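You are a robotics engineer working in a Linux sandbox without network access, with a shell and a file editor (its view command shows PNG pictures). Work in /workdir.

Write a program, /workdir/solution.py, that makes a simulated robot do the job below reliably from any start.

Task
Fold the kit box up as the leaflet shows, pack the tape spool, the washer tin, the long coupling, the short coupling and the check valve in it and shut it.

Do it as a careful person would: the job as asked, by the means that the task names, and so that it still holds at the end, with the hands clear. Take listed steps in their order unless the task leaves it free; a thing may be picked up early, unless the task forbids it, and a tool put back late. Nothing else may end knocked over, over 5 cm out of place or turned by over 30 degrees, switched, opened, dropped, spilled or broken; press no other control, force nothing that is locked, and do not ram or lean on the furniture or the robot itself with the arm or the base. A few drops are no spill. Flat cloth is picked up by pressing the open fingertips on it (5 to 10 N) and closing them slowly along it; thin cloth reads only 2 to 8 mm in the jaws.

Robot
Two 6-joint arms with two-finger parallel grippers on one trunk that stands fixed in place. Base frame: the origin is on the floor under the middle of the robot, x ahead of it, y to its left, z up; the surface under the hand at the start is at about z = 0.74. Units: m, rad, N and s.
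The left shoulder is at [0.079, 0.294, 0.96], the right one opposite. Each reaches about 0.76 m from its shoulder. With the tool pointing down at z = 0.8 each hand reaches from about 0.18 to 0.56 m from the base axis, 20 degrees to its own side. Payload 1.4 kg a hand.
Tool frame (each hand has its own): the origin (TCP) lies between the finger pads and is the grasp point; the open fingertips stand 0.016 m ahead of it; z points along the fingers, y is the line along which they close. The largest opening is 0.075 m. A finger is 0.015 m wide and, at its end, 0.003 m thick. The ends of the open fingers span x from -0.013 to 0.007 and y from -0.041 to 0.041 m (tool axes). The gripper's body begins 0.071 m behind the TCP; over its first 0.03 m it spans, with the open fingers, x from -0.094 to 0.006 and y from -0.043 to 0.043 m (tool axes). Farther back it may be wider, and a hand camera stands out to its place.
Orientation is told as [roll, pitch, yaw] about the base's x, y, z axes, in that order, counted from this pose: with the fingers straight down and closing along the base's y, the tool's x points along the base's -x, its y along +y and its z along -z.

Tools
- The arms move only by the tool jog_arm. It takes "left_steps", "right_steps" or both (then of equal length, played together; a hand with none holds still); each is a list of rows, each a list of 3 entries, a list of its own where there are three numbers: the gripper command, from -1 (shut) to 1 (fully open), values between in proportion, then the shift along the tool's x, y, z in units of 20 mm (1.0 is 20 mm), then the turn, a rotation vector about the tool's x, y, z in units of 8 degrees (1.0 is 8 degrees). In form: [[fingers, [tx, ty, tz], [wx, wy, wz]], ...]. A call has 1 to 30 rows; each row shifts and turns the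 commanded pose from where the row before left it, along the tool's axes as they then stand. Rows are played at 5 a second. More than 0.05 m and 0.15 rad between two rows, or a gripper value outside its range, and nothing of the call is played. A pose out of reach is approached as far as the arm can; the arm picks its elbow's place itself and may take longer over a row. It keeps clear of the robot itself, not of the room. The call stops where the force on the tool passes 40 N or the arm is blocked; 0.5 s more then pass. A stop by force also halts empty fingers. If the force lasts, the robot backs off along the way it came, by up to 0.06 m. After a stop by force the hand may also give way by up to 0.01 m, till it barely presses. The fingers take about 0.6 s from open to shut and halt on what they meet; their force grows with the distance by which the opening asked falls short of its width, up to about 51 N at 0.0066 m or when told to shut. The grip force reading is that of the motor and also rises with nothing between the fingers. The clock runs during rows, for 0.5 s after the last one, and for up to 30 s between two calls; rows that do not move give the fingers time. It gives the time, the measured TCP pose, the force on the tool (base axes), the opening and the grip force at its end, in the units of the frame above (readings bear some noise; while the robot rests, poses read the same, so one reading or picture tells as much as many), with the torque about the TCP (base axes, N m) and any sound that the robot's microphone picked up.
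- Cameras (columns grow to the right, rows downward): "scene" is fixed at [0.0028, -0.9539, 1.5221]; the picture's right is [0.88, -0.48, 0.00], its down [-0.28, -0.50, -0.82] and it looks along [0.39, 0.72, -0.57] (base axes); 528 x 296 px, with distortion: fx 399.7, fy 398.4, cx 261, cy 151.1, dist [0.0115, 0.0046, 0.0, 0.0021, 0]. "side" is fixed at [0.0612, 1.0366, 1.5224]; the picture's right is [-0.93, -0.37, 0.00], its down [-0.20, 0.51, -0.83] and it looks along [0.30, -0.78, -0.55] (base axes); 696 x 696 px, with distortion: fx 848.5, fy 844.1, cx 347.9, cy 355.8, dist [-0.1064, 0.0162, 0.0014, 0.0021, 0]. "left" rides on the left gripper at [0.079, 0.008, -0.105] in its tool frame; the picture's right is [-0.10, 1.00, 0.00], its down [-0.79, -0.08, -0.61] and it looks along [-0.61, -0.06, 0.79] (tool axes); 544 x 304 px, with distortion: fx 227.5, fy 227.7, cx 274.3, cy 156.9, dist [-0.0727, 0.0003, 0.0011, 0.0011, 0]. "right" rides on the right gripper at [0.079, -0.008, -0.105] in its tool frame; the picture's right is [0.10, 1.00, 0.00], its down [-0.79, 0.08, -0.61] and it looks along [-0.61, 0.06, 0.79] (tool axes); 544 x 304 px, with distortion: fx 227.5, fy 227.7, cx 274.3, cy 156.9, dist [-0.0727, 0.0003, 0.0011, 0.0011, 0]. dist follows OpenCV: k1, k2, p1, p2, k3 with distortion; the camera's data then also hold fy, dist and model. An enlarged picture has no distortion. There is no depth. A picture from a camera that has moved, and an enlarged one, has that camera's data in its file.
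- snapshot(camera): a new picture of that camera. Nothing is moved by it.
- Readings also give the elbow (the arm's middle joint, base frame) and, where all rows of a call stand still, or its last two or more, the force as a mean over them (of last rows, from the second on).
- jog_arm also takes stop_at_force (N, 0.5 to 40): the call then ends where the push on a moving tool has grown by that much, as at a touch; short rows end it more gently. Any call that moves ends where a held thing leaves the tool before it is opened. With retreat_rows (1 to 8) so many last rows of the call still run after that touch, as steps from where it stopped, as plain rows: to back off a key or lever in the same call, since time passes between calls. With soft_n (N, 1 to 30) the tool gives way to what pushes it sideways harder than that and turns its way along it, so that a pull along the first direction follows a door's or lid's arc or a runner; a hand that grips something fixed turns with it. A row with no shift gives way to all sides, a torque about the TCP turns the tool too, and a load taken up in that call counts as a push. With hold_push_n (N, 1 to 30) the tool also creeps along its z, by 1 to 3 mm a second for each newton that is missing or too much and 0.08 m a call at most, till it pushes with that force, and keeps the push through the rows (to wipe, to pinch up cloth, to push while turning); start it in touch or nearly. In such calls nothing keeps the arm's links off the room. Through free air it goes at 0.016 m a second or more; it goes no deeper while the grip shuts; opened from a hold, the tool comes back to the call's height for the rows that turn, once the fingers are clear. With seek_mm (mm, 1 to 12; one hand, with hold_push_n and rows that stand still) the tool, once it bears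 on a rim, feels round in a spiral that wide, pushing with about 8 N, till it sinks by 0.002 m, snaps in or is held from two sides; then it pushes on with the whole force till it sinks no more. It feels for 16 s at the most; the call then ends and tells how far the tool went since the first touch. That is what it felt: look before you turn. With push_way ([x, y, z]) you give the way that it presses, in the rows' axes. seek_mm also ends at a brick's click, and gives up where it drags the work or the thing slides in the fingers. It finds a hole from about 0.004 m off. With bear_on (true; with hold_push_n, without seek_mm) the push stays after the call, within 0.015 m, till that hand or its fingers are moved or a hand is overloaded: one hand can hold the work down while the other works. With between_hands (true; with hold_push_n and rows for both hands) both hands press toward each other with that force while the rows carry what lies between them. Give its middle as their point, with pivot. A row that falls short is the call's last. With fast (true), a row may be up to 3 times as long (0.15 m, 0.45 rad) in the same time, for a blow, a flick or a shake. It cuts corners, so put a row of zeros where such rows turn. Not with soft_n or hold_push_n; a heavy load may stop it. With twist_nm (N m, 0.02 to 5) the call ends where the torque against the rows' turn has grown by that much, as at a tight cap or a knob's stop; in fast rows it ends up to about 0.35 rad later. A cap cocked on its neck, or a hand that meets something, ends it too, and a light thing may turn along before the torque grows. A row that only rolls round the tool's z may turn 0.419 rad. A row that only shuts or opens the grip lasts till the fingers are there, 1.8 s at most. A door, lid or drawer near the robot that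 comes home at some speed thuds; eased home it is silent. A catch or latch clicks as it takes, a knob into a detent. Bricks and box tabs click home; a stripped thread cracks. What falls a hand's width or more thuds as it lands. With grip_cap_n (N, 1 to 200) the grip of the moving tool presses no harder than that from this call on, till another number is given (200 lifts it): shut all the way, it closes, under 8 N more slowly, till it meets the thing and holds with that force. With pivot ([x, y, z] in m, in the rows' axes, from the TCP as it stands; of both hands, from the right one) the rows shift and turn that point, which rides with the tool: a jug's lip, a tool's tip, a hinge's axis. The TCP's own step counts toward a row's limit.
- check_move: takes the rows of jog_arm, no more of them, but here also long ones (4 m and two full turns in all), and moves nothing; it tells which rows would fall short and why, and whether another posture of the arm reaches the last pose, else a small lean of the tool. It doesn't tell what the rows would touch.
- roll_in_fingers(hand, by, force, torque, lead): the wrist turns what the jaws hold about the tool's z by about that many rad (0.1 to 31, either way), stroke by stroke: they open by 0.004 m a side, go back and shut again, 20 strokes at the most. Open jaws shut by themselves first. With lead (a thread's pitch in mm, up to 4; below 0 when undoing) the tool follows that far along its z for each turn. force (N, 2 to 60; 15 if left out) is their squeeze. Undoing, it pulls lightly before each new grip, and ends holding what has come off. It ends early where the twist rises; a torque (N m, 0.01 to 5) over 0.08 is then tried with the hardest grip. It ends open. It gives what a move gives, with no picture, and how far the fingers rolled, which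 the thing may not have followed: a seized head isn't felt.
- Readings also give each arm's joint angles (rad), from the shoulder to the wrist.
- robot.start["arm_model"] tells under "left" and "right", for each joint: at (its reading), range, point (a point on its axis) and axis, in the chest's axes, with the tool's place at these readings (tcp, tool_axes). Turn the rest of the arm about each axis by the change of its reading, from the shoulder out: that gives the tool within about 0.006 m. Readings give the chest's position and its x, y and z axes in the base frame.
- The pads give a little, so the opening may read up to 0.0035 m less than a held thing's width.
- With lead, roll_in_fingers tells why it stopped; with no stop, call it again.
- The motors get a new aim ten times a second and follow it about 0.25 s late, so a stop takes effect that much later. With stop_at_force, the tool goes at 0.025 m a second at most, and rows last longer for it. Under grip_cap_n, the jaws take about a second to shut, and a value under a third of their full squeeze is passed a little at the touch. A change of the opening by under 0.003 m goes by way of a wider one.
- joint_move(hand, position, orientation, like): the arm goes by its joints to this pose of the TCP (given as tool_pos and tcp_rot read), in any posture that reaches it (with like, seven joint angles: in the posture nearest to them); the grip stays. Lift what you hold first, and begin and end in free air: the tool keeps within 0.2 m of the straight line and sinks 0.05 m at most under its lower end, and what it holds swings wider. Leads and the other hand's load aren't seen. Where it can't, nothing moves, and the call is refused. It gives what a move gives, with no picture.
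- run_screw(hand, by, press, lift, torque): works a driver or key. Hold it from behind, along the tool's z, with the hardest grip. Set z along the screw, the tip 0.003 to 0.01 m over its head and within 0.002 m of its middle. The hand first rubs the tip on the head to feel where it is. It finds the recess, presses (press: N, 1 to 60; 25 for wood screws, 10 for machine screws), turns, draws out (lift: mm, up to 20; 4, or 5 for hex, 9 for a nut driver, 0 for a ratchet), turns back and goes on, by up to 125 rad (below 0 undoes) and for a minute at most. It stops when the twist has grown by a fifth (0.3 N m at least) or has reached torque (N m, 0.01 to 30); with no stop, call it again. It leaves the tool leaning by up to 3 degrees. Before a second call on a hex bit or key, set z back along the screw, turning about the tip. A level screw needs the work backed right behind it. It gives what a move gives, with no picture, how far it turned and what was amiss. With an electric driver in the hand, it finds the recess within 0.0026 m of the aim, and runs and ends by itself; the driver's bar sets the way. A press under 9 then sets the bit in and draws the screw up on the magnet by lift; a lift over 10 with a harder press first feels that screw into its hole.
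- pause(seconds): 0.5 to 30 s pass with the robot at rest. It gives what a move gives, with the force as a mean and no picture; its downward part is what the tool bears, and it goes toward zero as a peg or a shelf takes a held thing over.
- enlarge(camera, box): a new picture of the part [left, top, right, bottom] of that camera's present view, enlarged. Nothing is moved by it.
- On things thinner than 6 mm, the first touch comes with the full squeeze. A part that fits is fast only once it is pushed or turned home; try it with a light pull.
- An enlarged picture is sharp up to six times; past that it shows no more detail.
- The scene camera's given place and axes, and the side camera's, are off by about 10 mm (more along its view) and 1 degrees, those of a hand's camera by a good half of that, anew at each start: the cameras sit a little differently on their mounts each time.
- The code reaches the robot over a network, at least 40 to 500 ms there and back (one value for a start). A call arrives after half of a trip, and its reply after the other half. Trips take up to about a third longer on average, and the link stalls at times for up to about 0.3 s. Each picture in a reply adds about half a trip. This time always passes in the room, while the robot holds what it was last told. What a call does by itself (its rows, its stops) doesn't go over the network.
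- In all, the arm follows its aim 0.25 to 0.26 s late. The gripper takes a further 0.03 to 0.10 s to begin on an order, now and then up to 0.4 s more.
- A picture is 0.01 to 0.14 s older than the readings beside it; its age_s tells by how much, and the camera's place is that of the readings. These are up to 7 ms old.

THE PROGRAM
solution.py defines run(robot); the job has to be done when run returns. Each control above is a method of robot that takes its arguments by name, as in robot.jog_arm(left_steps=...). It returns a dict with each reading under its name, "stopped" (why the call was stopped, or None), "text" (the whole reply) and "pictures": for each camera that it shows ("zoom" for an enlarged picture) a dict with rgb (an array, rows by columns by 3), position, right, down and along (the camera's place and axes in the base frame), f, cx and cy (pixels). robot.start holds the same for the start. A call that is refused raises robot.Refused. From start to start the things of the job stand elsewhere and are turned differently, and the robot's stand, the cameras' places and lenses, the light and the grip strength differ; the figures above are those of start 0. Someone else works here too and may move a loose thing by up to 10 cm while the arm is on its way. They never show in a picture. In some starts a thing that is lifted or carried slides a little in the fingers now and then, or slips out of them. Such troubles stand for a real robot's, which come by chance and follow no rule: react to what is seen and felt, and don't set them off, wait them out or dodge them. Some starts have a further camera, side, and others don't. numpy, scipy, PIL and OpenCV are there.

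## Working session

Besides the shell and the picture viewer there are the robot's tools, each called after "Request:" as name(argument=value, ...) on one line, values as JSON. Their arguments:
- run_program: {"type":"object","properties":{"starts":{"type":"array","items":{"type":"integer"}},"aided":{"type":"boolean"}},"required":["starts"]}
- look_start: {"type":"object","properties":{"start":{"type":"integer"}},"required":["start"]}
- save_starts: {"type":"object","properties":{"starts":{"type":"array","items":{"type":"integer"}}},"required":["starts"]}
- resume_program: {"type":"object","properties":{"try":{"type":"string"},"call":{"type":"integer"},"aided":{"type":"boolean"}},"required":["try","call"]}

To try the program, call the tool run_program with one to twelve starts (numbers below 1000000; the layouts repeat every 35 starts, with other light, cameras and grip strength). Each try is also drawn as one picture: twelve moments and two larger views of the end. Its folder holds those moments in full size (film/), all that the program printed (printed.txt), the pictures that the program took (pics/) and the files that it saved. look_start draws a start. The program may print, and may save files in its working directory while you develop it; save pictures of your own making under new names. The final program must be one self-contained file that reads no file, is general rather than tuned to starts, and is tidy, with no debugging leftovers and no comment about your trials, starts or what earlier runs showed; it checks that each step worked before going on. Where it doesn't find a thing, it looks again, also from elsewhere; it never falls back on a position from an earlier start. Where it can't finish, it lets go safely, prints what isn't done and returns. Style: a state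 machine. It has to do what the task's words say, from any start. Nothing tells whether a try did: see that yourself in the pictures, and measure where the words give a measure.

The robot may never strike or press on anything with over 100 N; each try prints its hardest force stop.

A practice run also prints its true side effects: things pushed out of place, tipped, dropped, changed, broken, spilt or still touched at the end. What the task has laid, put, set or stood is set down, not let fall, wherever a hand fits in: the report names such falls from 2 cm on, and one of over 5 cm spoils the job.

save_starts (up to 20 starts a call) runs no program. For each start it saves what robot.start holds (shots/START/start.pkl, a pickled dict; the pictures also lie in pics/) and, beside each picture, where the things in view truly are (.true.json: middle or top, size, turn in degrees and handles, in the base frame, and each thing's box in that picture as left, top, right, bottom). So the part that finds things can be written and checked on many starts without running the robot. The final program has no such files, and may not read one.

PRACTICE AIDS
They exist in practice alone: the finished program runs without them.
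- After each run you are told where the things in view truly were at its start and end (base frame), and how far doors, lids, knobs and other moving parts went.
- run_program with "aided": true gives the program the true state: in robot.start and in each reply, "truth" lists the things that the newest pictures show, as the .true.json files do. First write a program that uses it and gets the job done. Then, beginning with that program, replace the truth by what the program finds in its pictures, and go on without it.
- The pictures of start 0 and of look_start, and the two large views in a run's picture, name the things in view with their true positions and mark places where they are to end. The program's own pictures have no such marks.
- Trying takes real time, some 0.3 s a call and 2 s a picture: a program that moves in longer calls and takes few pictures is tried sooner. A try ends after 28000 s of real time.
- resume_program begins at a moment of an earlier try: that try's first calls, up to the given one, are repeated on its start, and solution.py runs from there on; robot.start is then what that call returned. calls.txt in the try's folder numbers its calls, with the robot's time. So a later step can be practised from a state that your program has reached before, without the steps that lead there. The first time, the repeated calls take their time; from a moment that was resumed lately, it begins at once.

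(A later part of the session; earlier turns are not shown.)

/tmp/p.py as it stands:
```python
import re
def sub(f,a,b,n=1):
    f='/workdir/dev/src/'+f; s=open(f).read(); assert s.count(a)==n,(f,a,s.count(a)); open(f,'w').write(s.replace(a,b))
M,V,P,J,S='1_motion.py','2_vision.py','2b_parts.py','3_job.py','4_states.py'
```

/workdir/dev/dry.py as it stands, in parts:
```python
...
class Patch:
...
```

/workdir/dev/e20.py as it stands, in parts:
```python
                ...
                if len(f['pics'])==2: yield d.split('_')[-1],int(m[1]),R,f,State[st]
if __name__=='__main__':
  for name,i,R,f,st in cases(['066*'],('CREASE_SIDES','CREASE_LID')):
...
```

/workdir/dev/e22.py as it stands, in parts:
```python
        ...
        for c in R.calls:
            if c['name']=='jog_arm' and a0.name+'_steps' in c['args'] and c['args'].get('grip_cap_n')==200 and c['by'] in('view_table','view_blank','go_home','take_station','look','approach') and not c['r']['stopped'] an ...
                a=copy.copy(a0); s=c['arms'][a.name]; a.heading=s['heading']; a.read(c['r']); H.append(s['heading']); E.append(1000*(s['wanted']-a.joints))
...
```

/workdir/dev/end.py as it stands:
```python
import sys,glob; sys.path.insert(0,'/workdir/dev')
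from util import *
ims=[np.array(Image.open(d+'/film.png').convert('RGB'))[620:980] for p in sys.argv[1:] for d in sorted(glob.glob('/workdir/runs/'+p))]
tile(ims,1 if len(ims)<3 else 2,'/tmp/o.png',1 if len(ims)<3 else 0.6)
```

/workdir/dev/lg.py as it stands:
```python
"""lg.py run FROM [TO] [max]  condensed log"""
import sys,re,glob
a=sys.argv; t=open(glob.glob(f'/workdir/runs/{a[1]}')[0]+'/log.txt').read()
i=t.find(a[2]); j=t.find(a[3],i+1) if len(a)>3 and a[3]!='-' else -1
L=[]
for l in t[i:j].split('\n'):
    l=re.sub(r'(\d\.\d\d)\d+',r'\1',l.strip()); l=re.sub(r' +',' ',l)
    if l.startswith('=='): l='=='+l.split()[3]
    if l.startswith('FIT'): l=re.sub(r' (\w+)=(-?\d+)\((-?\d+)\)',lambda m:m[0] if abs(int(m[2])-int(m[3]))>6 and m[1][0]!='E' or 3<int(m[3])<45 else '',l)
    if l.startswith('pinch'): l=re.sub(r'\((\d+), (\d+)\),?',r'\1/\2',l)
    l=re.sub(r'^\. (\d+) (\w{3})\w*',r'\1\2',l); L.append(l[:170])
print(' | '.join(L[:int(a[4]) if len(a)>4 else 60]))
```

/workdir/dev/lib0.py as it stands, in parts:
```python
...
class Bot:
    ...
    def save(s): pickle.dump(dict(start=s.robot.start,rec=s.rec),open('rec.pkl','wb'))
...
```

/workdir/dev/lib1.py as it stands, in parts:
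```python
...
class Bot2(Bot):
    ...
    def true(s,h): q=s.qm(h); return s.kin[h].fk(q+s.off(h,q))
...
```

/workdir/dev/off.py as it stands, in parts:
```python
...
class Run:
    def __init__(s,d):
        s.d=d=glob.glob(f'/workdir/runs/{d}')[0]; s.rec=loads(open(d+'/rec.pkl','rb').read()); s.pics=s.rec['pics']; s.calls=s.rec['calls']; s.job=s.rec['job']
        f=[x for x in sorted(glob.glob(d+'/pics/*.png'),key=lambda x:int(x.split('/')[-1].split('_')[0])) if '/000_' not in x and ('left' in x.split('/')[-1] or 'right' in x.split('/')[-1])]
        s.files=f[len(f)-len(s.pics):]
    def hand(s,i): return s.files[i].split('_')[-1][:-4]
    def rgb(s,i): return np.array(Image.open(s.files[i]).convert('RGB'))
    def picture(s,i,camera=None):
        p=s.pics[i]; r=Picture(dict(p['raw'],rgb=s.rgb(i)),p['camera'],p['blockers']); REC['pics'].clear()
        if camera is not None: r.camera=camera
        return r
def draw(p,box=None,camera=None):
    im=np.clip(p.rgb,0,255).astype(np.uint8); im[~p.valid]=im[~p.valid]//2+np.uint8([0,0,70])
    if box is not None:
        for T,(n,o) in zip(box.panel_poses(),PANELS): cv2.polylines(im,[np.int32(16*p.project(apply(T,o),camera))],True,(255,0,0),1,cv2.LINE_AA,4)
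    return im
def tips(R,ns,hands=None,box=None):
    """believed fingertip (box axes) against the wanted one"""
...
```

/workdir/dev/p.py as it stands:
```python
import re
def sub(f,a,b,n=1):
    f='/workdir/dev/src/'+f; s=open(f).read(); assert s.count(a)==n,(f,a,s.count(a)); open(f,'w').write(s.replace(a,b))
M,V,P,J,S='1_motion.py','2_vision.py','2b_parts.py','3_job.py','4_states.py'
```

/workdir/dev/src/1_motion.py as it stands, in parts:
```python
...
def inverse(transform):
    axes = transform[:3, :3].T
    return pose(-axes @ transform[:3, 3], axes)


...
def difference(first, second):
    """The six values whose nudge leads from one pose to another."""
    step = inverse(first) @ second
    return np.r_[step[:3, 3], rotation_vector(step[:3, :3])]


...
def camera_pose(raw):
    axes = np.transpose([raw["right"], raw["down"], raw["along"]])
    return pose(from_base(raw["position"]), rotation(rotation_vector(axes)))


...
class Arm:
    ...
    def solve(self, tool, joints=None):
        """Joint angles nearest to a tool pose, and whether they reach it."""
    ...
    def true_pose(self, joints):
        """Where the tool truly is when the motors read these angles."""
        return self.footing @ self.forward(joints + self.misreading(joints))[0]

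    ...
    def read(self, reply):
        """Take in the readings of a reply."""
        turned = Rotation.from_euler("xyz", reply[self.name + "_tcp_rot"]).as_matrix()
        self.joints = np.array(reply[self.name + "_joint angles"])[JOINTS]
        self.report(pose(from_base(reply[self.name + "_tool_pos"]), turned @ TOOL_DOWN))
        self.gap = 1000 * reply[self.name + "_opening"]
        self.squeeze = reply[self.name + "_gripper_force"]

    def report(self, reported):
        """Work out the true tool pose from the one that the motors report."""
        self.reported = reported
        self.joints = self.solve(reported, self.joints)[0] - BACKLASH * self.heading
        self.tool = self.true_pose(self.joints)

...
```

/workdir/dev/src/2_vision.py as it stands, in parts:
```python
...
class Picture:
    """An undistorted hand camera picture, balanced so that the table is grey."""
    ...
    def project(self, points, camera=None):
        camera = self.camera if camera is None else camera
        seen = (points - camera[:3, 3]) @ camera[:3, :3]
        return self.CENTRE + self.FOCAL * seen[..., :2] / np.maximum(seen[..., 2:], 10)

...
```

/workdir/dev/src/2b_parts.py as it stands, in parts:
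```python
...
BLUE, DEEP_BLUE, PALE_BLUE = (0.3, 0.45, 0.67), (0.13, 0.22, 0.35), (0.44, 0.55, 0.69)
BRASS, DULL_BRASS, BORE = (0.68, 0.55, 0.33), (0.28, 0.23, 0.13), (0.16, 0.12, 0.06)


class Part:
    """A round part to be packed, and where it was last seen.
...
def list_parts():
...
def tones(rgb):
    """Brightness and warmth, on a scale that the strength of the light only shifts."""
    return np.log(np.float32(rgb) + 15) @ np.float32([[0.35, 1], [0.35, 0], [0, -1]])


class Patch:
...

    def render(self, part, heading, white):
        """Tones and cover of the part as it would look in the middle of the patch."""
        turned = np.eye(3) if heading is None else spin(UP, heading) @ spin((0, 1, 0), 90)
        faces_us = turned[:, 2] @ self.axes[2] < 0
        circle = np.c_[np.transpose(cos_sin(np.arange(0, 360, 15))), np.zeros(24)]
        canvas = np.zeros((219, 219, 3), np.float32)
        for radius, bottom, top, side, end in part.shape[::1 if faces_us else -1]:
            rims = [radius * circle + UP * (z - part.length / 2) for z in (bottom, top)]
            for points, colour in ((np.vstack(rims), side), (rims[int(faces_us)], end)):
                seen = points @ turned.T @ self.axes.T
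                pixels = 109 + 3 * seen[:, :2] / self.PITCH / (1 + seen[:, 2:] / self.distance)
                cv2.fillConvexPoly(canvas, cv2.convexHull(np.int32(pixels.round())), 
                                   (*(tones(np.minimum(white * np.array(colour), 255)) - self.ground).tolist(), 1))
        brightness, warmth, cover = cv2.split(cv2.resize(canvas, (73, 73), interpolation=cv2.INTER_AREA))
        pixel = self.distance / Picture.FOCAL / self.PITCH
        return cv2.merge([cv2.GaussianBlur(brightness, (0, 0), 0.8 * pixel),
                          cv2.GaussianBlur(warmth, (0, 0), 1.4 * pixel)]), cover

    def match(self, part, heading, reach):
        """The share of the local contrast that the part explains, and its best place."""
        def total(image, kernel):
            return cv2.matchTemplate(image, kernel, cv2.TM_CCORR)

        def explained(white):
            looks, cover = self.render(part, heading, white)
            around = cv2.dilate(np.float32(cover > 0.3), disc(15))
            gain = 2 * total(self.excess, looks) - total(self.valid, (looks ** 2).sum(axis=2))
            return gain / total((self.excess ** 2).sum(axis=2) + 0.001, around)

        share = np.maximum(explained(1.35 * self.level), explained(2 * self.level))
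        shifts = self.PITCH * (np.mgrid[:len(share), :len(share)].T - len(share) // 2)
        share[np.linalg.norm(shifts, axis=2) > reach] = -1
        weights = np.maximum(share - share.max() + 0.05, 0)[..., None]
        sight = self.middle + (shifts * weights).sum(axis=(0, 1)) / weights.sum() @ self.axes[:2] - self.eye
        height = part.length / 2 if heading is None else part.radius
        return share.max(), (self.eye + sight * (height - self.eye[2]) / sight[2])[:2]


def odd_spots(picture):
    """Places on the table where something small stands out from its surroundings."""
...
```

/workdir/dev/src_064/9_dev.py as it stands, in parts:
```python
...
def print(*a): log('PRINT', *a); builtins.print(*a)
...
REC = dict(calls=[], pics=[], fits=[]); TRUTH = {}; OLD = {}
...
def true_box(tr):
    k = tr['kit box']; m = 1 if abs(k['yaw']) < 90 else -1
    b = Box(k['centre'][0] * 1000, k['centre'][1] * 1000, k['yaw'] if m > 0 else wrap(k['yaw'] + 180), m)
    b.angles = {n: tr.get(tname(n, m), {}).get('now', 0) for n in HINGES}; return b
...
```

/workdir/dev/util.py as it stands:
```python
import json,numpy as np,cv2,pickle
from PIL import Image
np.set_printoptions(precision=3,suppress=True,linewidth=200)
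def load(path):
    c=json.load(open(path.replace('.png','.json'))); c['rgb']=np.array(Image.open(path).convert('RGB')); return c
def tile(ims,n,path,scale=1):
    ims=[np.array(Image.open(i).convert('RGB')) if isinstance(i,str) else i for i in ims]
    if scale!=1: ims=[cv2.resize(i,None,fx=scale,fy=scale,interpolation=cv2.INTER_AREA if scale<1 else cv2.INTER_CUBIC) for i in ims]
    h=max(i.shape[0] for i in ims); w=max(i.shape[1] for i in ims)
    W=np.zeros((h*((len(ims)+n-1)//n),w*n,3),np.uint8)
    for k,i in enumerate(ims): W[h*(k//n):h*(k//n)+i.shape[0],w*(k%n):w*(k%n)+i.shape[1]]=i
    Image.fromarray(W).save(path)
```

```bash
cd /workdir; for s in 8 2 9 10; do echo "--- $s"; python dev/lg.py 066_start$s '== CREASE_BACK' '== PACK' 30 | cut -c1-1500; done; python - <<'E'
exec(open('/workdir/dev/off.py').read())
R=Run('066_start8')
ns=[c['n'] for c in R.calls if c['by']=='carry_by_wall' and c['n']>700][:8]
tips(R,ns)
for c in R.calls:
    if 'out of reach' in c['r'].get('text',''): print(c['n'],c['by'],c['args'],[l for l in c['r']['text'].split('\n') if 'reach' in l], c['r']['left_joint angles']); 
print(R.job.driver.arms[0].limits.round(2).tolist())
E
```

```text
--- 8
==701 | 705car x=385 | 706car back=26 x=393 y=19 | 707car back=6 x=391 y=-37 | 708car x=387 y=-32 yaw=-1 | TEXT 709 carry_by_wall ["left hand out of reach, approached as far as the arm can: row 1 (row 1: the arm can't take that pose from this posture; short by 0"] | 709car y=-30 | PRINT While creasing the back wall: a move fell short. | ==714 | FIT#53 0.96 386.9 -30.6 -0.4 (387 -30 0) back=5(5) | 723car back=26 y=15 | 724car back=7 x=392 y=-37 | 726car y=-35 | FIT#54 0.94 392.4 -34.9 0.3 (392 -35 0) back=5(6) | ==730 | 735car top=82 back=26 y=6 | 736car back=8 x=399 y=-41 | 737car x=395 y=-37 | FIT#55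 0.95 395.6 -35.8 0.5 (395 -36 0) back=6(6) | ==742 | 746car x=393 | 747car inner=97 back=27 x=395 y=7 yaw=1 | 748car back=8 x=402 y=-44 | 749car x=396 y=-38 | FIT#56 0.93 396.6 -37.1 0.7 (396 -37 1) back=6(7) | ==754 | 758car x=398 | 759car back=28 y=4 | 760car back=9 x=404 y=-46 | 761car x=396 y=-37
--- 2
==647 | 651car x=377 | 652car back=44 EnB=87 x=384 y=16 | 653car back=12 EnB=81 x=381 y=-42 yaw=-4 | 654car y=-39 yaw=-1 | FIT#50 0.99 378.8 -37.6 -1.3 (380 -38 -1) back=10(11) | ==659 | 
--- 9
==557 | 561car x=377 | 562car back=52 EnB=88 x=386 y=10 yaw=3 | 563car back=18 x=377 y=-46 yaw=-1 | 564car x=382 y=-37 | FIT#41 0.96 380.0 -36.0 -0.7 (382 -37 -1) back=17(18) | ==569 | 
--- 10
==540 | 544car x=383 | 545car back=54 EnB=88 x=385 y=8 yaw=2 | 546car back=19 EnB=85 x=382 y=-40 yaw=0 | 547car y=-29 | FIT#40 0.97 381.7 -31.8 0.1 (383 -30 0) back=17(18) | ==552 | 
703 carry_by_ l [-92. -13. 111.] err [ 0.3 -2.2 -2.5] F [0. 0. 0.] w 49.6
704 carry_by_ l [-91. -13.  26.] err [-4.4  3.1 -3.6] F [0. 0. 0.] w 49.6
705 carry_by_ l [-91. -13.  26.] err [-4.8  3.2 -5. ] F [0. 0. 0.] w 2.1
706 carry_by_ l [-91.  47.  89.] err [-0.8  3.4 -4.5] F [ 0.  0. -3.] w 2.2
707 carry_by_ l [-91. -13.  26.] err [  0.5 -10.9   5.4] F [0. 0. 0.] w 2.1
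708 carry_by_ l [-94. -21.  26.] err [ 0.2 -4.9  6.6] F [0. 0. 0.] w 2.1
709 carry_by_ l [-94. -21. 126.] err [ -0.3  -5.7 -93.5] F [0. 0. 0.] w 35.1
720 carry_by_ l [-92. -13. 111.] err [ 1.   0.2 -1.3] F [0. 0. 0.] w 50.3
709 carry_by_wall {'left_steps': 11} ["left hand out of reach, approached as far as the arm can: row 1 (row 1: the arm can't take that pose from this posture; short by 0.0 m and 0.07 rad)"] [1.044, 0.827, 0.0, 1.393, 0.852, 1.543, -0.515]
[[-2.58, 3.02], [-1.54, 2.06], [0.03, 3.05], [-1.54, 1.54], [0.03, 3.11], [-2.06, 2.06]]
```

```bash
cd /workdir; python - <<'E'
exec(open('/workdir/dev/off.py').read())
for run,ns in (('066_start8',(704,705,706,707,708,709,723,724)),('066_start9',(560,561,562,563,564)),('066_start2',(651,652,653))):
    R=Run(run); a0=R.job.driver.arms[0]
    for c in R.calls:
        if c['n'] in ns:
            a=copy.copy(a0); s=c['arms'][a.name]; a.heading=s['heading']; a.read(c['r'])
            print(c['n'],a.joints.round(2).tolist(),'miss',(1000*(s['wanted']-a.joints)).round(),'cmd',a.solve(s['command'],a.joints)[0].round(2).tolist(),np.degrees(difference(a.true_pose(s['wanted']),a.tool)[3:]),a.squeeze,c['r']['left_force'])
E
python dev/end.py 066_start8
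```

```text
704 [1.04, 0.82, 1.45, 0.83, 1.55, -0.58] miss [ -3.  -9.  -2. -10.   2.  -8.] cmd [1.04, 0.72, 1.28, 1.07, 1.53, -0.58] [ 0.7  0.9 -0.3] 0.0 [1.4, -0.6, 2.0]
705 [1.04, 0.82, 1.46, 0.82, 1.55, -0.58] miss [ -5.  -8. -10.  -0.   1. -10.] cmd [1.04, 0.84, 1.47, 0.8, 1.53, -0.57] [ 0.6  0.8 -0.3] 50.0 [2.7, -2.0, 4.8]
706 [0.56, 0.2, 2.45, -0.15, 0.77, -0.79] miss [ -8.   1.   5. -30. -34.   4.] cmd [1.04, 0.84, 1.47, 0.8, 1.53, -0.57] [-0.3  2.1 -0.5] 50.4 [1.4, -3.2, 4.4]
707 [1.04, 0.81, 1.44, 0.81, 1.53, -0.59] miss [-4.  8. 15.  8. 22. -2.] cmd [0.54, 0.19, 2.48, -0.17, 0.74, -0.81] [ 0.  -2.2  0.1] 50.1 [-3.2, 5.7, 3.7]
708 [1.04, 0.83, 1.39, 0.85, 1.54, -0.52] miss [-1. 13.  8. -5. 11.  3.] cmd [1.04, 0.84, 1.43, 0.85, 1.57, -0.57] [ 0.1 -1.1  0.3] 49.5 [-3.5, 7.7, 5.2]
709 [1.05, 0.83, 1.39, 0.85, 1.54, -0.51] miss [  -6. -111. -187.  315.   13.   -6.] cmd [1.05, 0.87, 1.38, 0.87, 1.57, -0.5] [ 0.2 -1.2 -0. ] 0.0 [0.3, -0.2, 0.2]
723 [0.6, 0.17, 2.5, -0.26, 0.82, -0.68] miss [ -2.  10.   2. -30. -22.   4.] cmd [1.05, 0.87, 1.42, 0.83, 1.53, -0.51] [-0.4  1.4 -0.4] 49.9 [1.3, -2.9, 3.4]
724 [1.04, 0.82, 1.39, 0.83, 1.53, -0.53] miss [ 5. 24.  3. 21. 25.  1.] cmd [0.59, 0.17, 2.53, -0.28, 0.8, -0.69] [-0.1 -3.1 -0.1] 49.8 [-3.0, 6.4, 3.8]
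560 [1.05, 0.91, 1.3, 0.95, 1.56, -0.59] miss [ -1.  -7.   0. -13.  24.   1.] cmd [1.06, 0.82, 1.12, 1.18, 1.56, -0.58] [1.7 0.3 0.1] 0.0 [1.2, 0.9, 2.1]
561 [1.05, 0.91, 1.3, 0.95, 1.56, -0.59] miss [ -0.  -7.   1. -11.  25.   2.] cmd [1.06, 0.93, 1.32, 0.91, 1.56, -0.57] [1.7 0.2 0.1] 59.4 [0.4, 1.7, 4.2]
562 [0.63, 0.22, 2.46, -0.2, 0.89, -0.7] miss [  2.   3.   8. -53. -42. -10.] cmd [1.06, 0.93, 1.32, 0.91, 1.56, -0.57] [-1.   2.8 -2.2] 59.2 [1.3, -0.7, 3.4]
563 [1.05, 0.91, 1.28, 0.95, 1.55, -0.6] miss [ -2. -13.  22. -17.  32.   5.] cmd [0.62, 0.21, 2.49, -0.25, 0.85, -0.7] [ 1.8 -0.5  0.4] 59.4 [-3.8, 7.5, 0.2]
564 [1.03, 0.89, 1.33, 0.92, 1.55, -0.61] miss [  1. -11.  11.  -4.  28.   7.] cmd [1.06, 0.93, 1.29, 0.96, 1.6, -0.57] [ 1.5 -0.7  0.4] 58.9 [3.7, -7.9, -1.4]
651 [1.07, 0.85, 1.41, 0.85, 1.59, -0.48] miss [ -8.  -8. -15.   5.   8.  -3.] cmd [1.07, 0.87, 1.41, 0.83, 1.58, -0.47] [0.9 0.6 0.3] 59.0 [1.8, -0.9, 5.1]
652 [0.62, 0.2, 2.47, -0.19, 0.87, -0.67] miss [-12.  -8.  -6. -41. -56.  19.] cmd [1.07, 0.87, 1.41, 0.83, 1.58, -0.47] [-0.3  3.8 -0.7] 58.8 [2.6, -2.9, 0.9]
653 [1.07, 0.84, 1.41, 0.83, 1.58, -0.48] miss [-10.   6.  -8.  24.  20.  -4.] cmd [0.6, 0.19, 2.49, -0.22, 0.82, -0.67] [ 0.3 -1.6  0.4] 59.0 [-3.0, 7.3, 2.5]
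```

View /tmp/o.png

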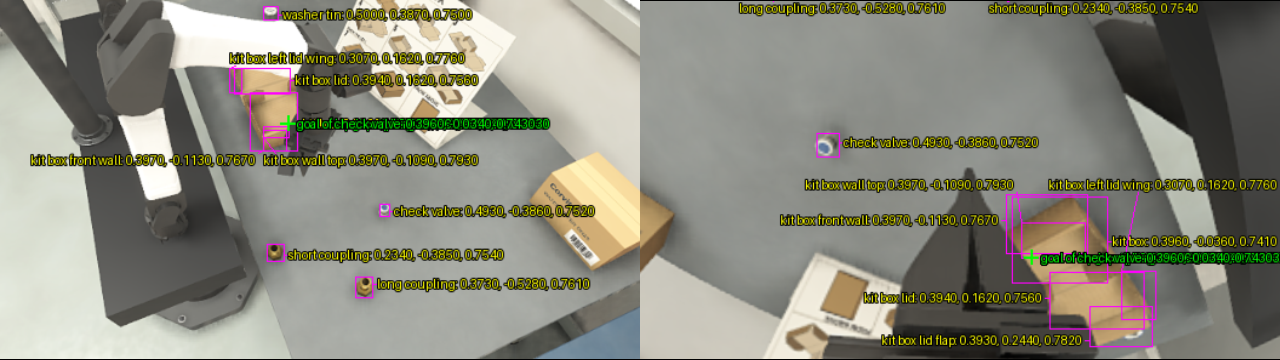

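```bash
cd /workdir; for d in runs/06[1-6]*; do echo -n "$(basename $d): "; grep -a 'carry_by_wall' $d/log.txt | grep -aoE ' (front|back|lid)=[0-9]+' | head -9 | tr -d '\n'; echo; done; tail -12 runs/066_start8/log.txt | cut -c1-200
```

```text
061_start10: 
061_start13: 
061_start17: 
061_start2: 
061_start7: 
061_start9: 
062_start10: 
062_start13:  front=48 front=19 back=3 back=42 back=14 lid=84 back=13
062_start17:  front=53 front=23
062_start7: 
063_start10: 
064_start10:  front=52 front=23 back=42 back=14
064_start13:  front=46 front=20 back=5 back=42 back=14
064_start17:  front=52 front=23 back=30 back=8 back=30 back=9 back=30 back=9 back=29
064_start7: 
065_start10: 
066_start0:  front=52 front=22
066_start1: 
066_start10:  front=52 front=22 back=54 back=19
066_start17:  front=53 front=23
066_start2:  front=50 front=19 back=44 back=12
066_start3: 
066_start4: 
066_start5:  front=48 front=18 back=3
066_start6:  front=52 front=22
066_start7: 
066_start8:  front=52 front=20 back=26 back=6 back=26 back=7 back=26 back=8 back=27
066_start9:  front=53 front=22 back=52 back=18
    . 747 carry_by_wall inner=97 back=27 x=395 y=7 yaw=1
    . 748 carry_by_wall back=8 x=402 y=-44
    . 749 carry_by_wall x=396 y=-38
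  FIT#56 0.93 396.6 -37.1 0.7 (396 -37 1) front=91(90) top=85(82) inner=95(97) back=6(7) flap=51(52) Sn=89(90) Wn=91(92) EnF=85(90) EnB=78(81) Sf=87(90) Wf=92(93) EfF=84(90) EfB=78(78)
== CREASE_BACK call 754 clock 1714.0 real 1704
    . 758 carry_by_wall x=398
    . 759 carry_by_wall back=28 y=4
    . 760 carry_by_wall back=9 x=404 y=-46
    . 761 carry_by_wall x=396 y=-37
  FIT#57 0.95 396.8 -36.2 0.9 (396 -36 1) front=91(90) top=85(81) inner=95(98) back=7(8) flap=50(52) Sn=89(90) Wn=91(92) EnF=84(90) EnB=78(81) Sf=87(90) Wf=92(93) EfF=84(90) EfB=78(79)
PRINT Not done: creasing the back wall; packing the parts; shutting the lid.
END clock 1748.2 real 1730
```

```bash
cd /workdir; for s in 9 5 10; do echo "--- $s"; grep -aE 'found|close-up|grip [a-z]|pull|PRINT|== PACK' runs/066_start$s/log.txt | sed -E 's/ +/ /g; s/clock.*//' | tr '\n' '|' | cut -c1-2300; echo; done
```

```text
--- 9
 found short coupling 0.92 [ 350. -278.] None| found washer tin 0.88 [487. 432.] None| found long coupling 0.88 [ 605. -366.] None| found tape spool 0.86 [268. 477.] None| found check valve 0.39 [806. 573.] None| close-up short coupling 0.88 [ 351.2 -277. ]| grip short coupling 33.2 22.4|== PACK call 569 | close-up tape spool 0.87 [269.2 477.7]| grip tape spool 49.5 21.9|== PACK call 583 | close-up washer tin 0.83 [488.4 433.1]| grip washer tin 41.0 23.3|== PACK call 595 |PRINT While packing the parts: the check valve is out of reach.|== PACK call 598 |PRINT While packing the parts: the check valve is out of reach.|== PACK call 606 |PRINT While packing the parts: the check valve is out of reach.|== PACK call 614 | close-up short coupling 0.87 [ 355.8 -385. ]| grip short coupling 33.2 21.0|== PACK call 628 | close-up long coupling 0.82 [ 608.4 -364.6]| grip long coupling 32.5 21.8|== PACK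 call 639 |PRINT While packing the parts: the check valve is out of reach.|== PACK call 643 |PRINT While packing the parts: the check valve is out of reach.|== PACK call 651 |PRINT While packing the parts: the check valve is out of reach.|== PACK call 659 |PRINT While packing the parts: the check valve is out of reach.|== PACK call 667 |PRINT While packing the parts: the check valve is out of reach.|== PACK call 675 |PRINT While packing the parts: the check valve is out of reach.|== PACK call 683 |PRINT While packing the parts: the check valve is out of reach.|== PACK call 691 |PRINT While packing the parts: the check valve is out of reach.|== PACK call 699 |PRINT While packing the parts: the check valve is out of reach.|== PACK call 707 |PRINT While packing the parts: the check valve is out of reach.|== PACK call 715 |PRINT While packing the parts: the check valve is out of reach.|PRINT Not done: packing the parts; shutting the lid.|

--- 5
 found short coupling 0.9 [ 564. -263.] None| found long coupling 0.89 [ 328. -272.] None| found washer tin 0.87 [701. 182.] None| found tape spool 0.85 [320. 316.] None| found check valve 0.51 [758. -81.] None| close-up tape spool 0.88 [319.7 315.5]| grip tape spool 48.800000000000004 23.2| close-up long coupling 0.86 [ 328.4 -271.7]| grip long coupling 29.6 22.5| close-up short coupling 0.89 [ 565.9 -261.9]| grip short coupling 33.099999999999994 21.9|PRINT Not done: standing the lid's wings and flap up; creasing the back wall; packing the parts; shutting the lid.|

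--- 10
 found washer tin 0.88 [750. 215.] None| found short coupling 0.83 [ 313. -197.] None| found tape spool 0.81 [430. 243.] None| found long coupling 0.73 [ 336. -444.] None| found check valve 0.64 [ 406. -378.] None| close-up short coupling 0.76 [ 313.1 -197.5]| grip short coupling 31.7 24.0| close-up tape spool 0.77 [431.7 242.4]| grip tape spool 50.7 24.0|== PACK call 552 | close-up tape spool 0.83 [429.2 384.1]| grip tape spool 50.7 24.1|== PACK call 563 | close-up washer tin 0.77 [750.7 216.6]| pull [754.7 213.3 18.1]| close-up washer tin -1.0 [664.4 226.9]| found washer tin 0.61 [811. 35.] 120|PRINT While packing the parts: the washer tin is out of reach.|== PACK call 575 |PRINT While packing the parts: the washer tin is out of reach.|== PACK call 583 |PRINT While packing the parts: the washer tin is out of reach.|== PACK call 591 | close-up check valve 0.53 [ 407.1 -377.9]| grip check valve 19.5 22.5|== PACK call 606 | close-up short coupling 0.77 [ 490. -387.8]| grip short coupling 29.9 24.5|== PACK call 618 | close-up long coupling 0.79 [ 339.4 -443.7]| grip long coupling 33.4 24.5|== PACK call 630 |PRINT While packing the parts: the washer tin is out of reach.|== PACK call 634 |PRINT While packing the parts: the washer tin is out of reach.|== PACK call 642 |PRINT While packing the parts: the washer tin is out of reach.|== PACK call 650 |PRINT While packing the parts: the washer tin is out of reach.|== PACK call 658 |PRINT While packing the parts: the washer tin is out of reach.|== PACK call 666 |PRINT While packing the parts: the washer tin is out of reach.|== PACK call 674 |PRINT While packing the parts: the washer tin is out of reach.|== PACK call 682 |PRINT While packing the parts: the washer tin is out of reach.|== PACK call 690 |PRINT While packing the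 parts: the washer tin is out of reach.|== PACK call 698 |PRINT While packing the parts: the washer tin is out of reach.|== PACK call 706 |PRINT While packing the parts: the washer tin is out of reach.|PRINT Not done: packing the parts; shutting the lid.|
```

```bash
cd /workdir; cat > dev/e24.py <<'E'
exec(open('/workdir/dev/off.py').read())
ims=[]
for run in sys.argv[1:]:
    R=Run(run); name='check valve'; part=[p for p in list_parts() if p.name==name][0]
    tr=[(i,np.round(1000*np.array(p['truth'][name]['centre']))) for i,p in enumerate(R.pics) if name in p['truth']]
    print(run,[t for k,t in enumerate(tr) if k==0 or np.abs(t[1]-tr[k-1][1]).max()>3],true_box(R.pics[0]['truth']).__dict__.values())
    for i in range(26):
        c=R.calls[R.pics[i]['call']]
        if c['by']=='view_table':
            a=[a for a in R.job.driver.arms if a.name==R.hand(i)][0]; a=copy.copy(a); a.heading=c['arms'][a.name]['heading']; a.joints=c['arms'][a.name]['wanted']; a.report(camera_pose(R.pics[i]['raw'])@inverse(a.stated_mount))
            P=R.picture(i,a.tool@a.mount); pa=Patch(P,tr[0][1][:2]); print(i,pa.in_view and (round(pa.distance),pa.match(part,None,10)), min(np.linalg.norm(s-tr[0][1][:2]) for s in odd_spots(P)).round())
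            if pa.in_view:
                u,v=P.project(np.r_[tr[0][1][:2],12]).astype(int); im=np.pad(draw(P),((40,40),(40,40),(0,0)))[v:v+80,u:u+80]; ims.append(cv2.resize(im,(240,240),interpolation=cv2.INTER_CUBIC))
ims+=[0*ims[0]]*(-len(ims)%6)
Image.fromarray(np.vstack([np.hstack(ims[i:i+6]) for i in range(0,len(ims),6)])).save('/tmp/o.png')
E
python dev/e24.py 066_start9 066_start5 | cut -c1-250
```

```text
066_start9 [(0, array([ 519., -119.,  752.])), (27, array([ 529., -123.,  752.])), (29, array([ 534., -124.,  752.])), (41, array([ 546., -125.,  752.]))] dict_values([373.0, -12.0, -19.0, 1, {'front': -0.0, 'top': -0.0, 'inner': -0.0, 'back': -0.0, 
0 (617, (0.44517696, array([ 513.8, -115.1]))) 14.0
1 (450, (0.44930315, array([ 516. , -117.8]))) 1.0
2 False 93.0
3 False 239.0
12 (485, (-0.056422886, array([ 514.1, -119.8]))) 2.0
13 (361, (0.36803818, array([ 516.7, -116.4]))) 6.0
14 (390, (0.29206508, array([ 517.2, -118.2]))) 9.0
15 (500, (0.119551904, array([ 517.2, -118.3]))) 9.0
066_start5 [(0, array([623., -28., 752.]))] dict_values([422.0, -29.0, -6.0, 1, {'front': -0.0, 'top': -0.0, 'inner': -0.0, 'back': -0.0, 'lid': 0.0, 'flap': 0.0, ('side', -1): 0.0, ('wing', -1): 0.0, ('ear', -1, -1): -0.0, ('ear', -1, 1): 0.0, ('sid
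0 (619, (0.33807257, array([618.1, -25.8]))) 9.0
1 (471, (0.2742111, array([620.6, -28.6]))) 9.0
2 (536, (0.34824142, array([619.9, -23.9]))) 7.0
3 False 127.0
12 (596, (-0.42405805, array([613.1, -33.6]))) 2.0
13 (460, (-0.17453268, array([617.6, -29. ]))) 4.0
14 (511, (-0.16090168, array([617.1, -33. ]))) 4.0
15 False 81.0
24 (563, (0.029539548, array([617.5, -27.1]))) 13.0
25 (420, (-0.07127114, array([619.5, -28. ]))) 23.0
```

View /tmp/o.png

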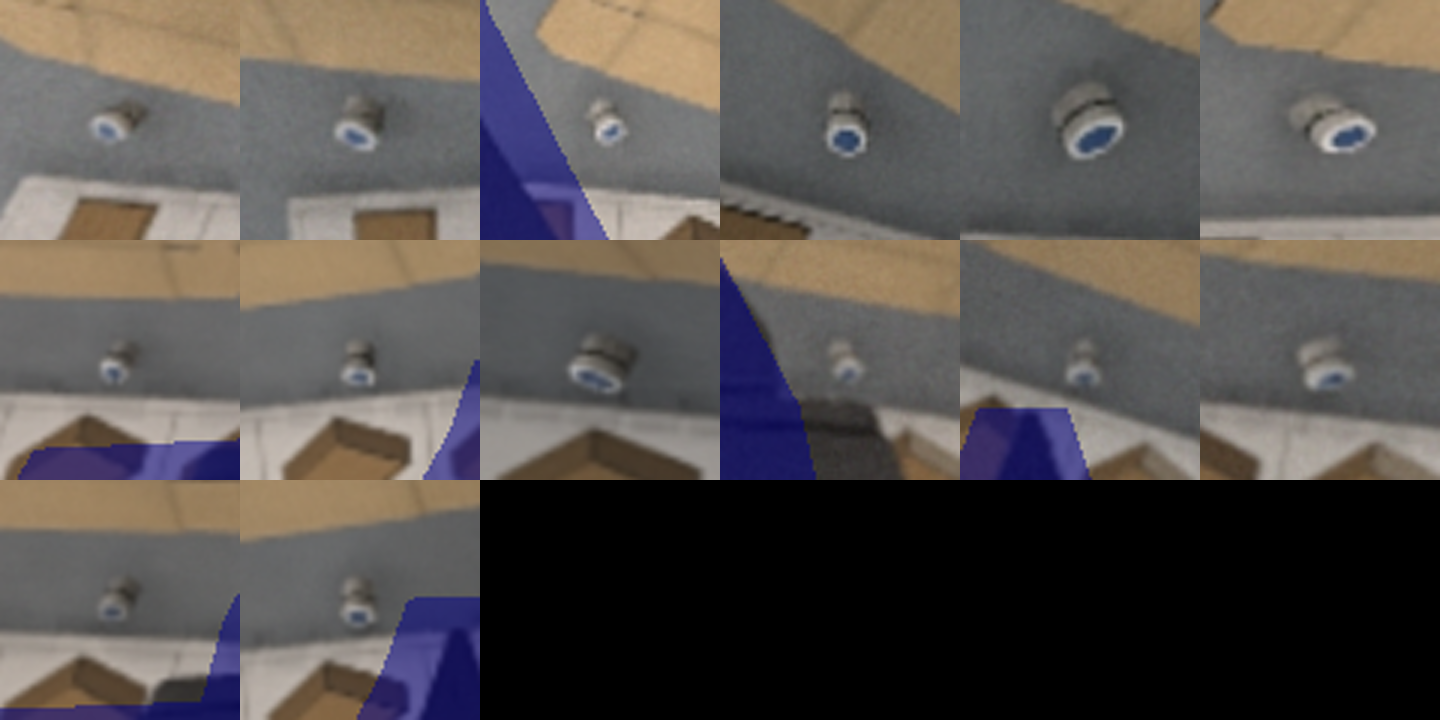

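```bash
cd /workdir; cat > dev/ds.py <<'E'
"""dataset of calibrated table views -> /tmp/ds.pkl"""
exec(open('/workdir/dev/off.py').read())
D=[]
for d in sorted(sum((glob.glob('/workdir/runs/'+p) for p in sys.argv[1:]),[])):
    try: R=Run(d.split('/')[-1]); P=[]; T={}
    except Exception as e: print(d,e); continue
    for i in range(min(27,len(R.pics))):
        c=R.calls[R.pics[i]['call']]
        if c['by']=='view_table' and len(P)<8 and c['n']<60:
            a=[a for a in R.job.driver.arms if a.name==R.hand(i)][0]; a=copy.copy(a); a.heading=c['arms'][a.name]['heading']; a.joints=c['arms'][a.name]['wanted']; a.report(camera_pose(R.pics[i]['raw'])@inverse(a.stated_mount))
            P.append((dict(R.pics[i]['raw'],rgb=R.rgb(i)),R.pics[i]['camera'],R.pics[i]['blockers'],a.tool@a.mount)); T=R.pics[i]['truth']
    if len(P)==8 and T: D.append((d.split('/')[-1],P,{p.name:1000*np.array(T[p.name]['centre'][:2]) for p in list_parts() if p.name in T}))
pickle.dump(D,open('/workdir/dev/ds.pkl','wb')); print([d[0] for d in D])
E
python dev/ds.py '05[89]*' '06[0-6]*'; python - <<'E'
import json,glob,numpy as np
for s in range(20):
    T={}
    for f in glob.glob(f'/workdir/shots/{s}/pics/*.true.json'):
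        j=json.load(open(f)); j=j if isinstance(j,list) else j.get('things',j)
        for t in j: T[t['name']]=t
    print(s,*[f"{n.split()[-1][:3]}({1000*t['centre'][0]:.0f},{1000*t['centre'][1]:.0f})" for n,t in sorted(T.items()) if 'kit' not in n and 'centre' in t])
E
```

```text
/workdir/runs/058_start13 'pics'
/workdir/runs/059_start13 'pics'
0 val(627,-122) cou(387,-314) cou(331,-245) spo(572,346) tin(383,366)
1 val(238,-267) cou(532,-329) cou(288,-290) spo(364,333) tin(596,255)
2 val(645,-287) cou(340,-276) cou(668,-191) spo(355,328) tin(531,412)
3 val(341,-371) cou(481,-395) cou(476,-534) spo(472,342) tin(676,317)
4 val(436,-266) cou(537,-214) cou(514,-326) spo(655,384) tin(338,355)
5 val(623,-28) cou(329,-274) cou(564,-265) spo(320,316) tin(704,182)
6 val(349,-453) cou(324,-370) cou(686,-358) spo(341,121) tin(601,276)
7 val(566,-394) cou(457,-527) cou(377,-417) spo(600,238) tin(388,226)
8 val(559,-333) cou(373,-528) cou(234,-385) spo(371,245) tin(525,204)
9 val(519,-119) cou(607,-366) cou(352,-280) spo(270,477) tin(489,433)
10 val(407,-378) cou(338,-443) cou(314,-197) spo(432,244) tin(752,217)
11 val(349,-329) cou(584,-366) cou(447,-289) spo(337,315) tin(581,331)
12 val(298,-272) cou(276,-206) cou(357,-239) spo(543,418) tin(455,453)
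13 val(304,-366) cou(299,-309) cou(243,-447) spo(275,282) tin(341,249)
14 val(542,-364) cou(327,-90) cou(436,-371) spo(377,480) tin(460,284)
15 val(590,-285) cou(414,-367) cou(632,-109) spo(483,308) tin(647,302)
16 val(393,-262) cou(526,-232) cou(466,-242) spo(239,161) tin(325,388)
17 val(257,-538) cou(418,-510) cou(568,-358) spo(359,258) tin(507,221)
18 val(339,-253) cou(591,-427) cou(287,-113) spo(324,162) tin(337,282)
19 val(396,-336) cou(368,-250) cou(574,-282) spo(557,432) tin(455,353)Traceback (most recent call last):
  File "/workdir/dev/ds.py", line 9, in <module>
    if c['by']=='view_table' and len(P)<8 and c['n']<60:
       ~^^^^^^
KeyError: 'by'
```

```bash
cd /workdir; sed -i "s/if c\['by'\]=='view_table'/if c.get('by')=='view_table'/" dev/ds.py; python dev/ds.py '06[0-6]*'; cat > dev/e25.py <<'E'
exec(open('/workdir/dev/off.py').read())
import time
D=pickle.load(open('/workdir/dev/ds.pkl','rb'))
def pictures(P):
    out=[]
    for raw,cam,bl,cal in P: p=Picture(raw,cam,bl); REC['pics'].clear(); p.camera=cal; out.append(p)
    return out
if __name__=='__main__':
    rows=[]
    for name,P,T in D[-12:]:
        P=pictures(P); part=[p for p in list_parts() if p.name==sys.argv[1]][0]; row=[]
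        for pa,p in sorted([(pa,p) for p in P for pa in [Patch(p,T[part.name])] if pa.in_view],key=lambda x:x[0].distance)[:3]:
            offsets=pa.PITCH*(np.mgrid[:49,:49].T-24); px=p.project(pa.middle+offsets@pa.axes[:2]).astype(np.float32)
            im=cv2.resize(cv2.remap(p.rgb,px,None,cv2.INTER_CUBIC).clip(0,255).astype(np.uint8),(130,130),interpolation=cv2.INTER_CUBIC)
            cv2.putText(im,'%s %.2f'%(name.split('start')[1],pa.match(part,None,8)[0]),(2,12),0,0.45,(255,255,0)); row.append(im)
        rows.append(np.hstack(row+[0*row[0]]*(3-len(row))))
    Image.fromarray(np.vstack([np.hstack(rows[i:i+3]) for i in range(0,12,3)])).save('/tmp/o.png')
E
python dev/e25.py 'check valve'
```

```text
['062_start10', '062_start13', '062_start17', '062_start7', '064_start10', '064_start13', '064_start17', '064_start7', '065_start10', '066_start0', '066_start1', '066_start10', '066_start17', '066_start2', '066_start3', '066_start4', '066_start5', '066_start6', '066_start7', '066_start8', '066_start9']
```

View /tmp/o.png

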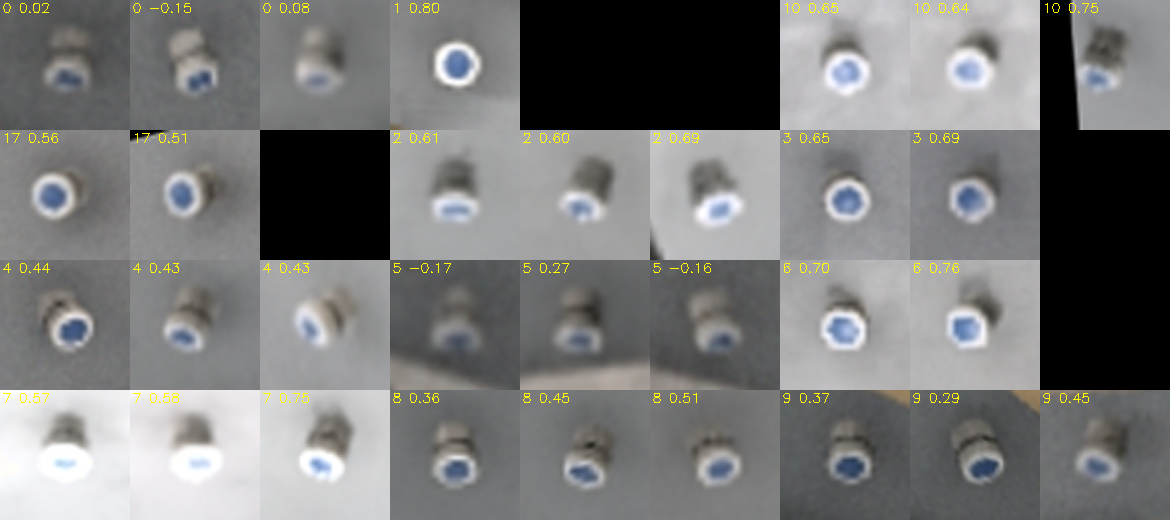

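```bash
cd /workdir; python - <<'E'
exec(open('/workdir/dev/p.py').read())
sub(P,'''    def render(self, part, heading, white):
        """Tones and cover of the part as it would look in the middle of the patch."""''','''    def render(self, part, heading, lighting):
        """Tones and cover of the part as it would look in the middle of the patch."""''')
sub(P,'''            for points, colour in ((np.vstack(rims), side), (rims[int(faces_us)], end)):''','''            for points, colour, white in zip((np.vstack(rims), rims[int(faces_us)]), (side, end), lighting):''')
sub(P,'''                cv2.fillConvexPoly(canvas, cv2.convexHull(np.int32(pixels.round())), 
                                   (*(tones(np.minimum(white * np.array(colour), 255)) - self.ground).tolist(), 1))''','''                tone = tones(np.minimum(white * self.level * np.array(colour), 255)) - self.ground
                cv2.fillConvexPoly(canvas, cv2.convexHull(np.int32(pixels.round())), (*tone.tolist(), 1))''')
sub(P,'''        def explained(white):
            looks, cover = self.render(part, heading, white)''','''        def explained(lighting):
            looks, cover = self.render(part, heading, lighting)''')
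sub(P,"np.maximum(explained(1.35 * self.level), explained(2 * self.level))","np.max([explained(lighting) for lighting in LIGHTINGS], axis=0)")
sub(P,'''(0.16, 0.12, 0.06)
''','''(0.16, 0.12, 0.06)
# How bright white looks on a part's side and on its end, relative to the ground.
LIGHTINGS = [(1.35, 1.35), (2, 2), (2.7, 1.5)]
''')
E
cat > dev/e26.py <<'E'
import sys; __name__='x'
exec(open('/workdir/dev/e25.py').read())
from scipy.optimize import minimize
PA=[]
for name,P,T in D[-12:]+D[1:2]:
    PA.append([pa for p in pictures(P) for pa in [Patch(p,T['check valve'])] if pa.in_view and pa.distance<520])
def mk(v):
    side=tuple(v[0]*np.array([1+v[1],1,1-v[1]])); blue=tuple(v[2]*np.array([1-v[3],1,1+v[3]*1.3])); w=tuple(v[6]*np.array([1+v[7],1,1-v[7]]))
    return Part('v',[(10,0,24,side,w),(v[4]*10,24,24,blue,blue)],6,0,0),[(1.35,1.35),(2,2),(v[5]*5,1.5)]
def sc(v):
    p,LIGHTINGS[:]=mk(v); return np.array([np.average([pa.match(p,None,8)[0] for pa in L],weights=[pa.distance**-3 for pa in L]) for L in PA])
v=np.array([.45,.06,.42,.3,.6,.54,.96,0.01]); print(sc(v).round(2).tolist())
r=minimize(lambda v:((1-sc(v))**2).sum(),v,method='Nelder-Mead',options=dict(maxfev=160,initial_simplex=np.vstack([v,v+np.diag([.05,.04,.06,.08,.06,.06,-.06,.02])]))); print(r.x.round(2).tolist(),sc(r.x).round(2).tolist())
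E
time python dev/e26.py
```

```text
[0.38, 0.85, 0.23, 0.62, 0.45, 0.53, 0.74, 0.25, 0.55, 0.18, 0.59, 0.59, 0.74]
[0.34, 0.04, 0.56, 0.25, 0.59, 0.6, 1.08, 0.04] [0.46, 0.87, 0.75, 0.64, 0.74, 0.65, 0.72, 0.34, 0.7, 0.74, 0.56, 0.61, 0.76]
real	1m0.348s
user	1m0.386s
sys	0m0.329s
```

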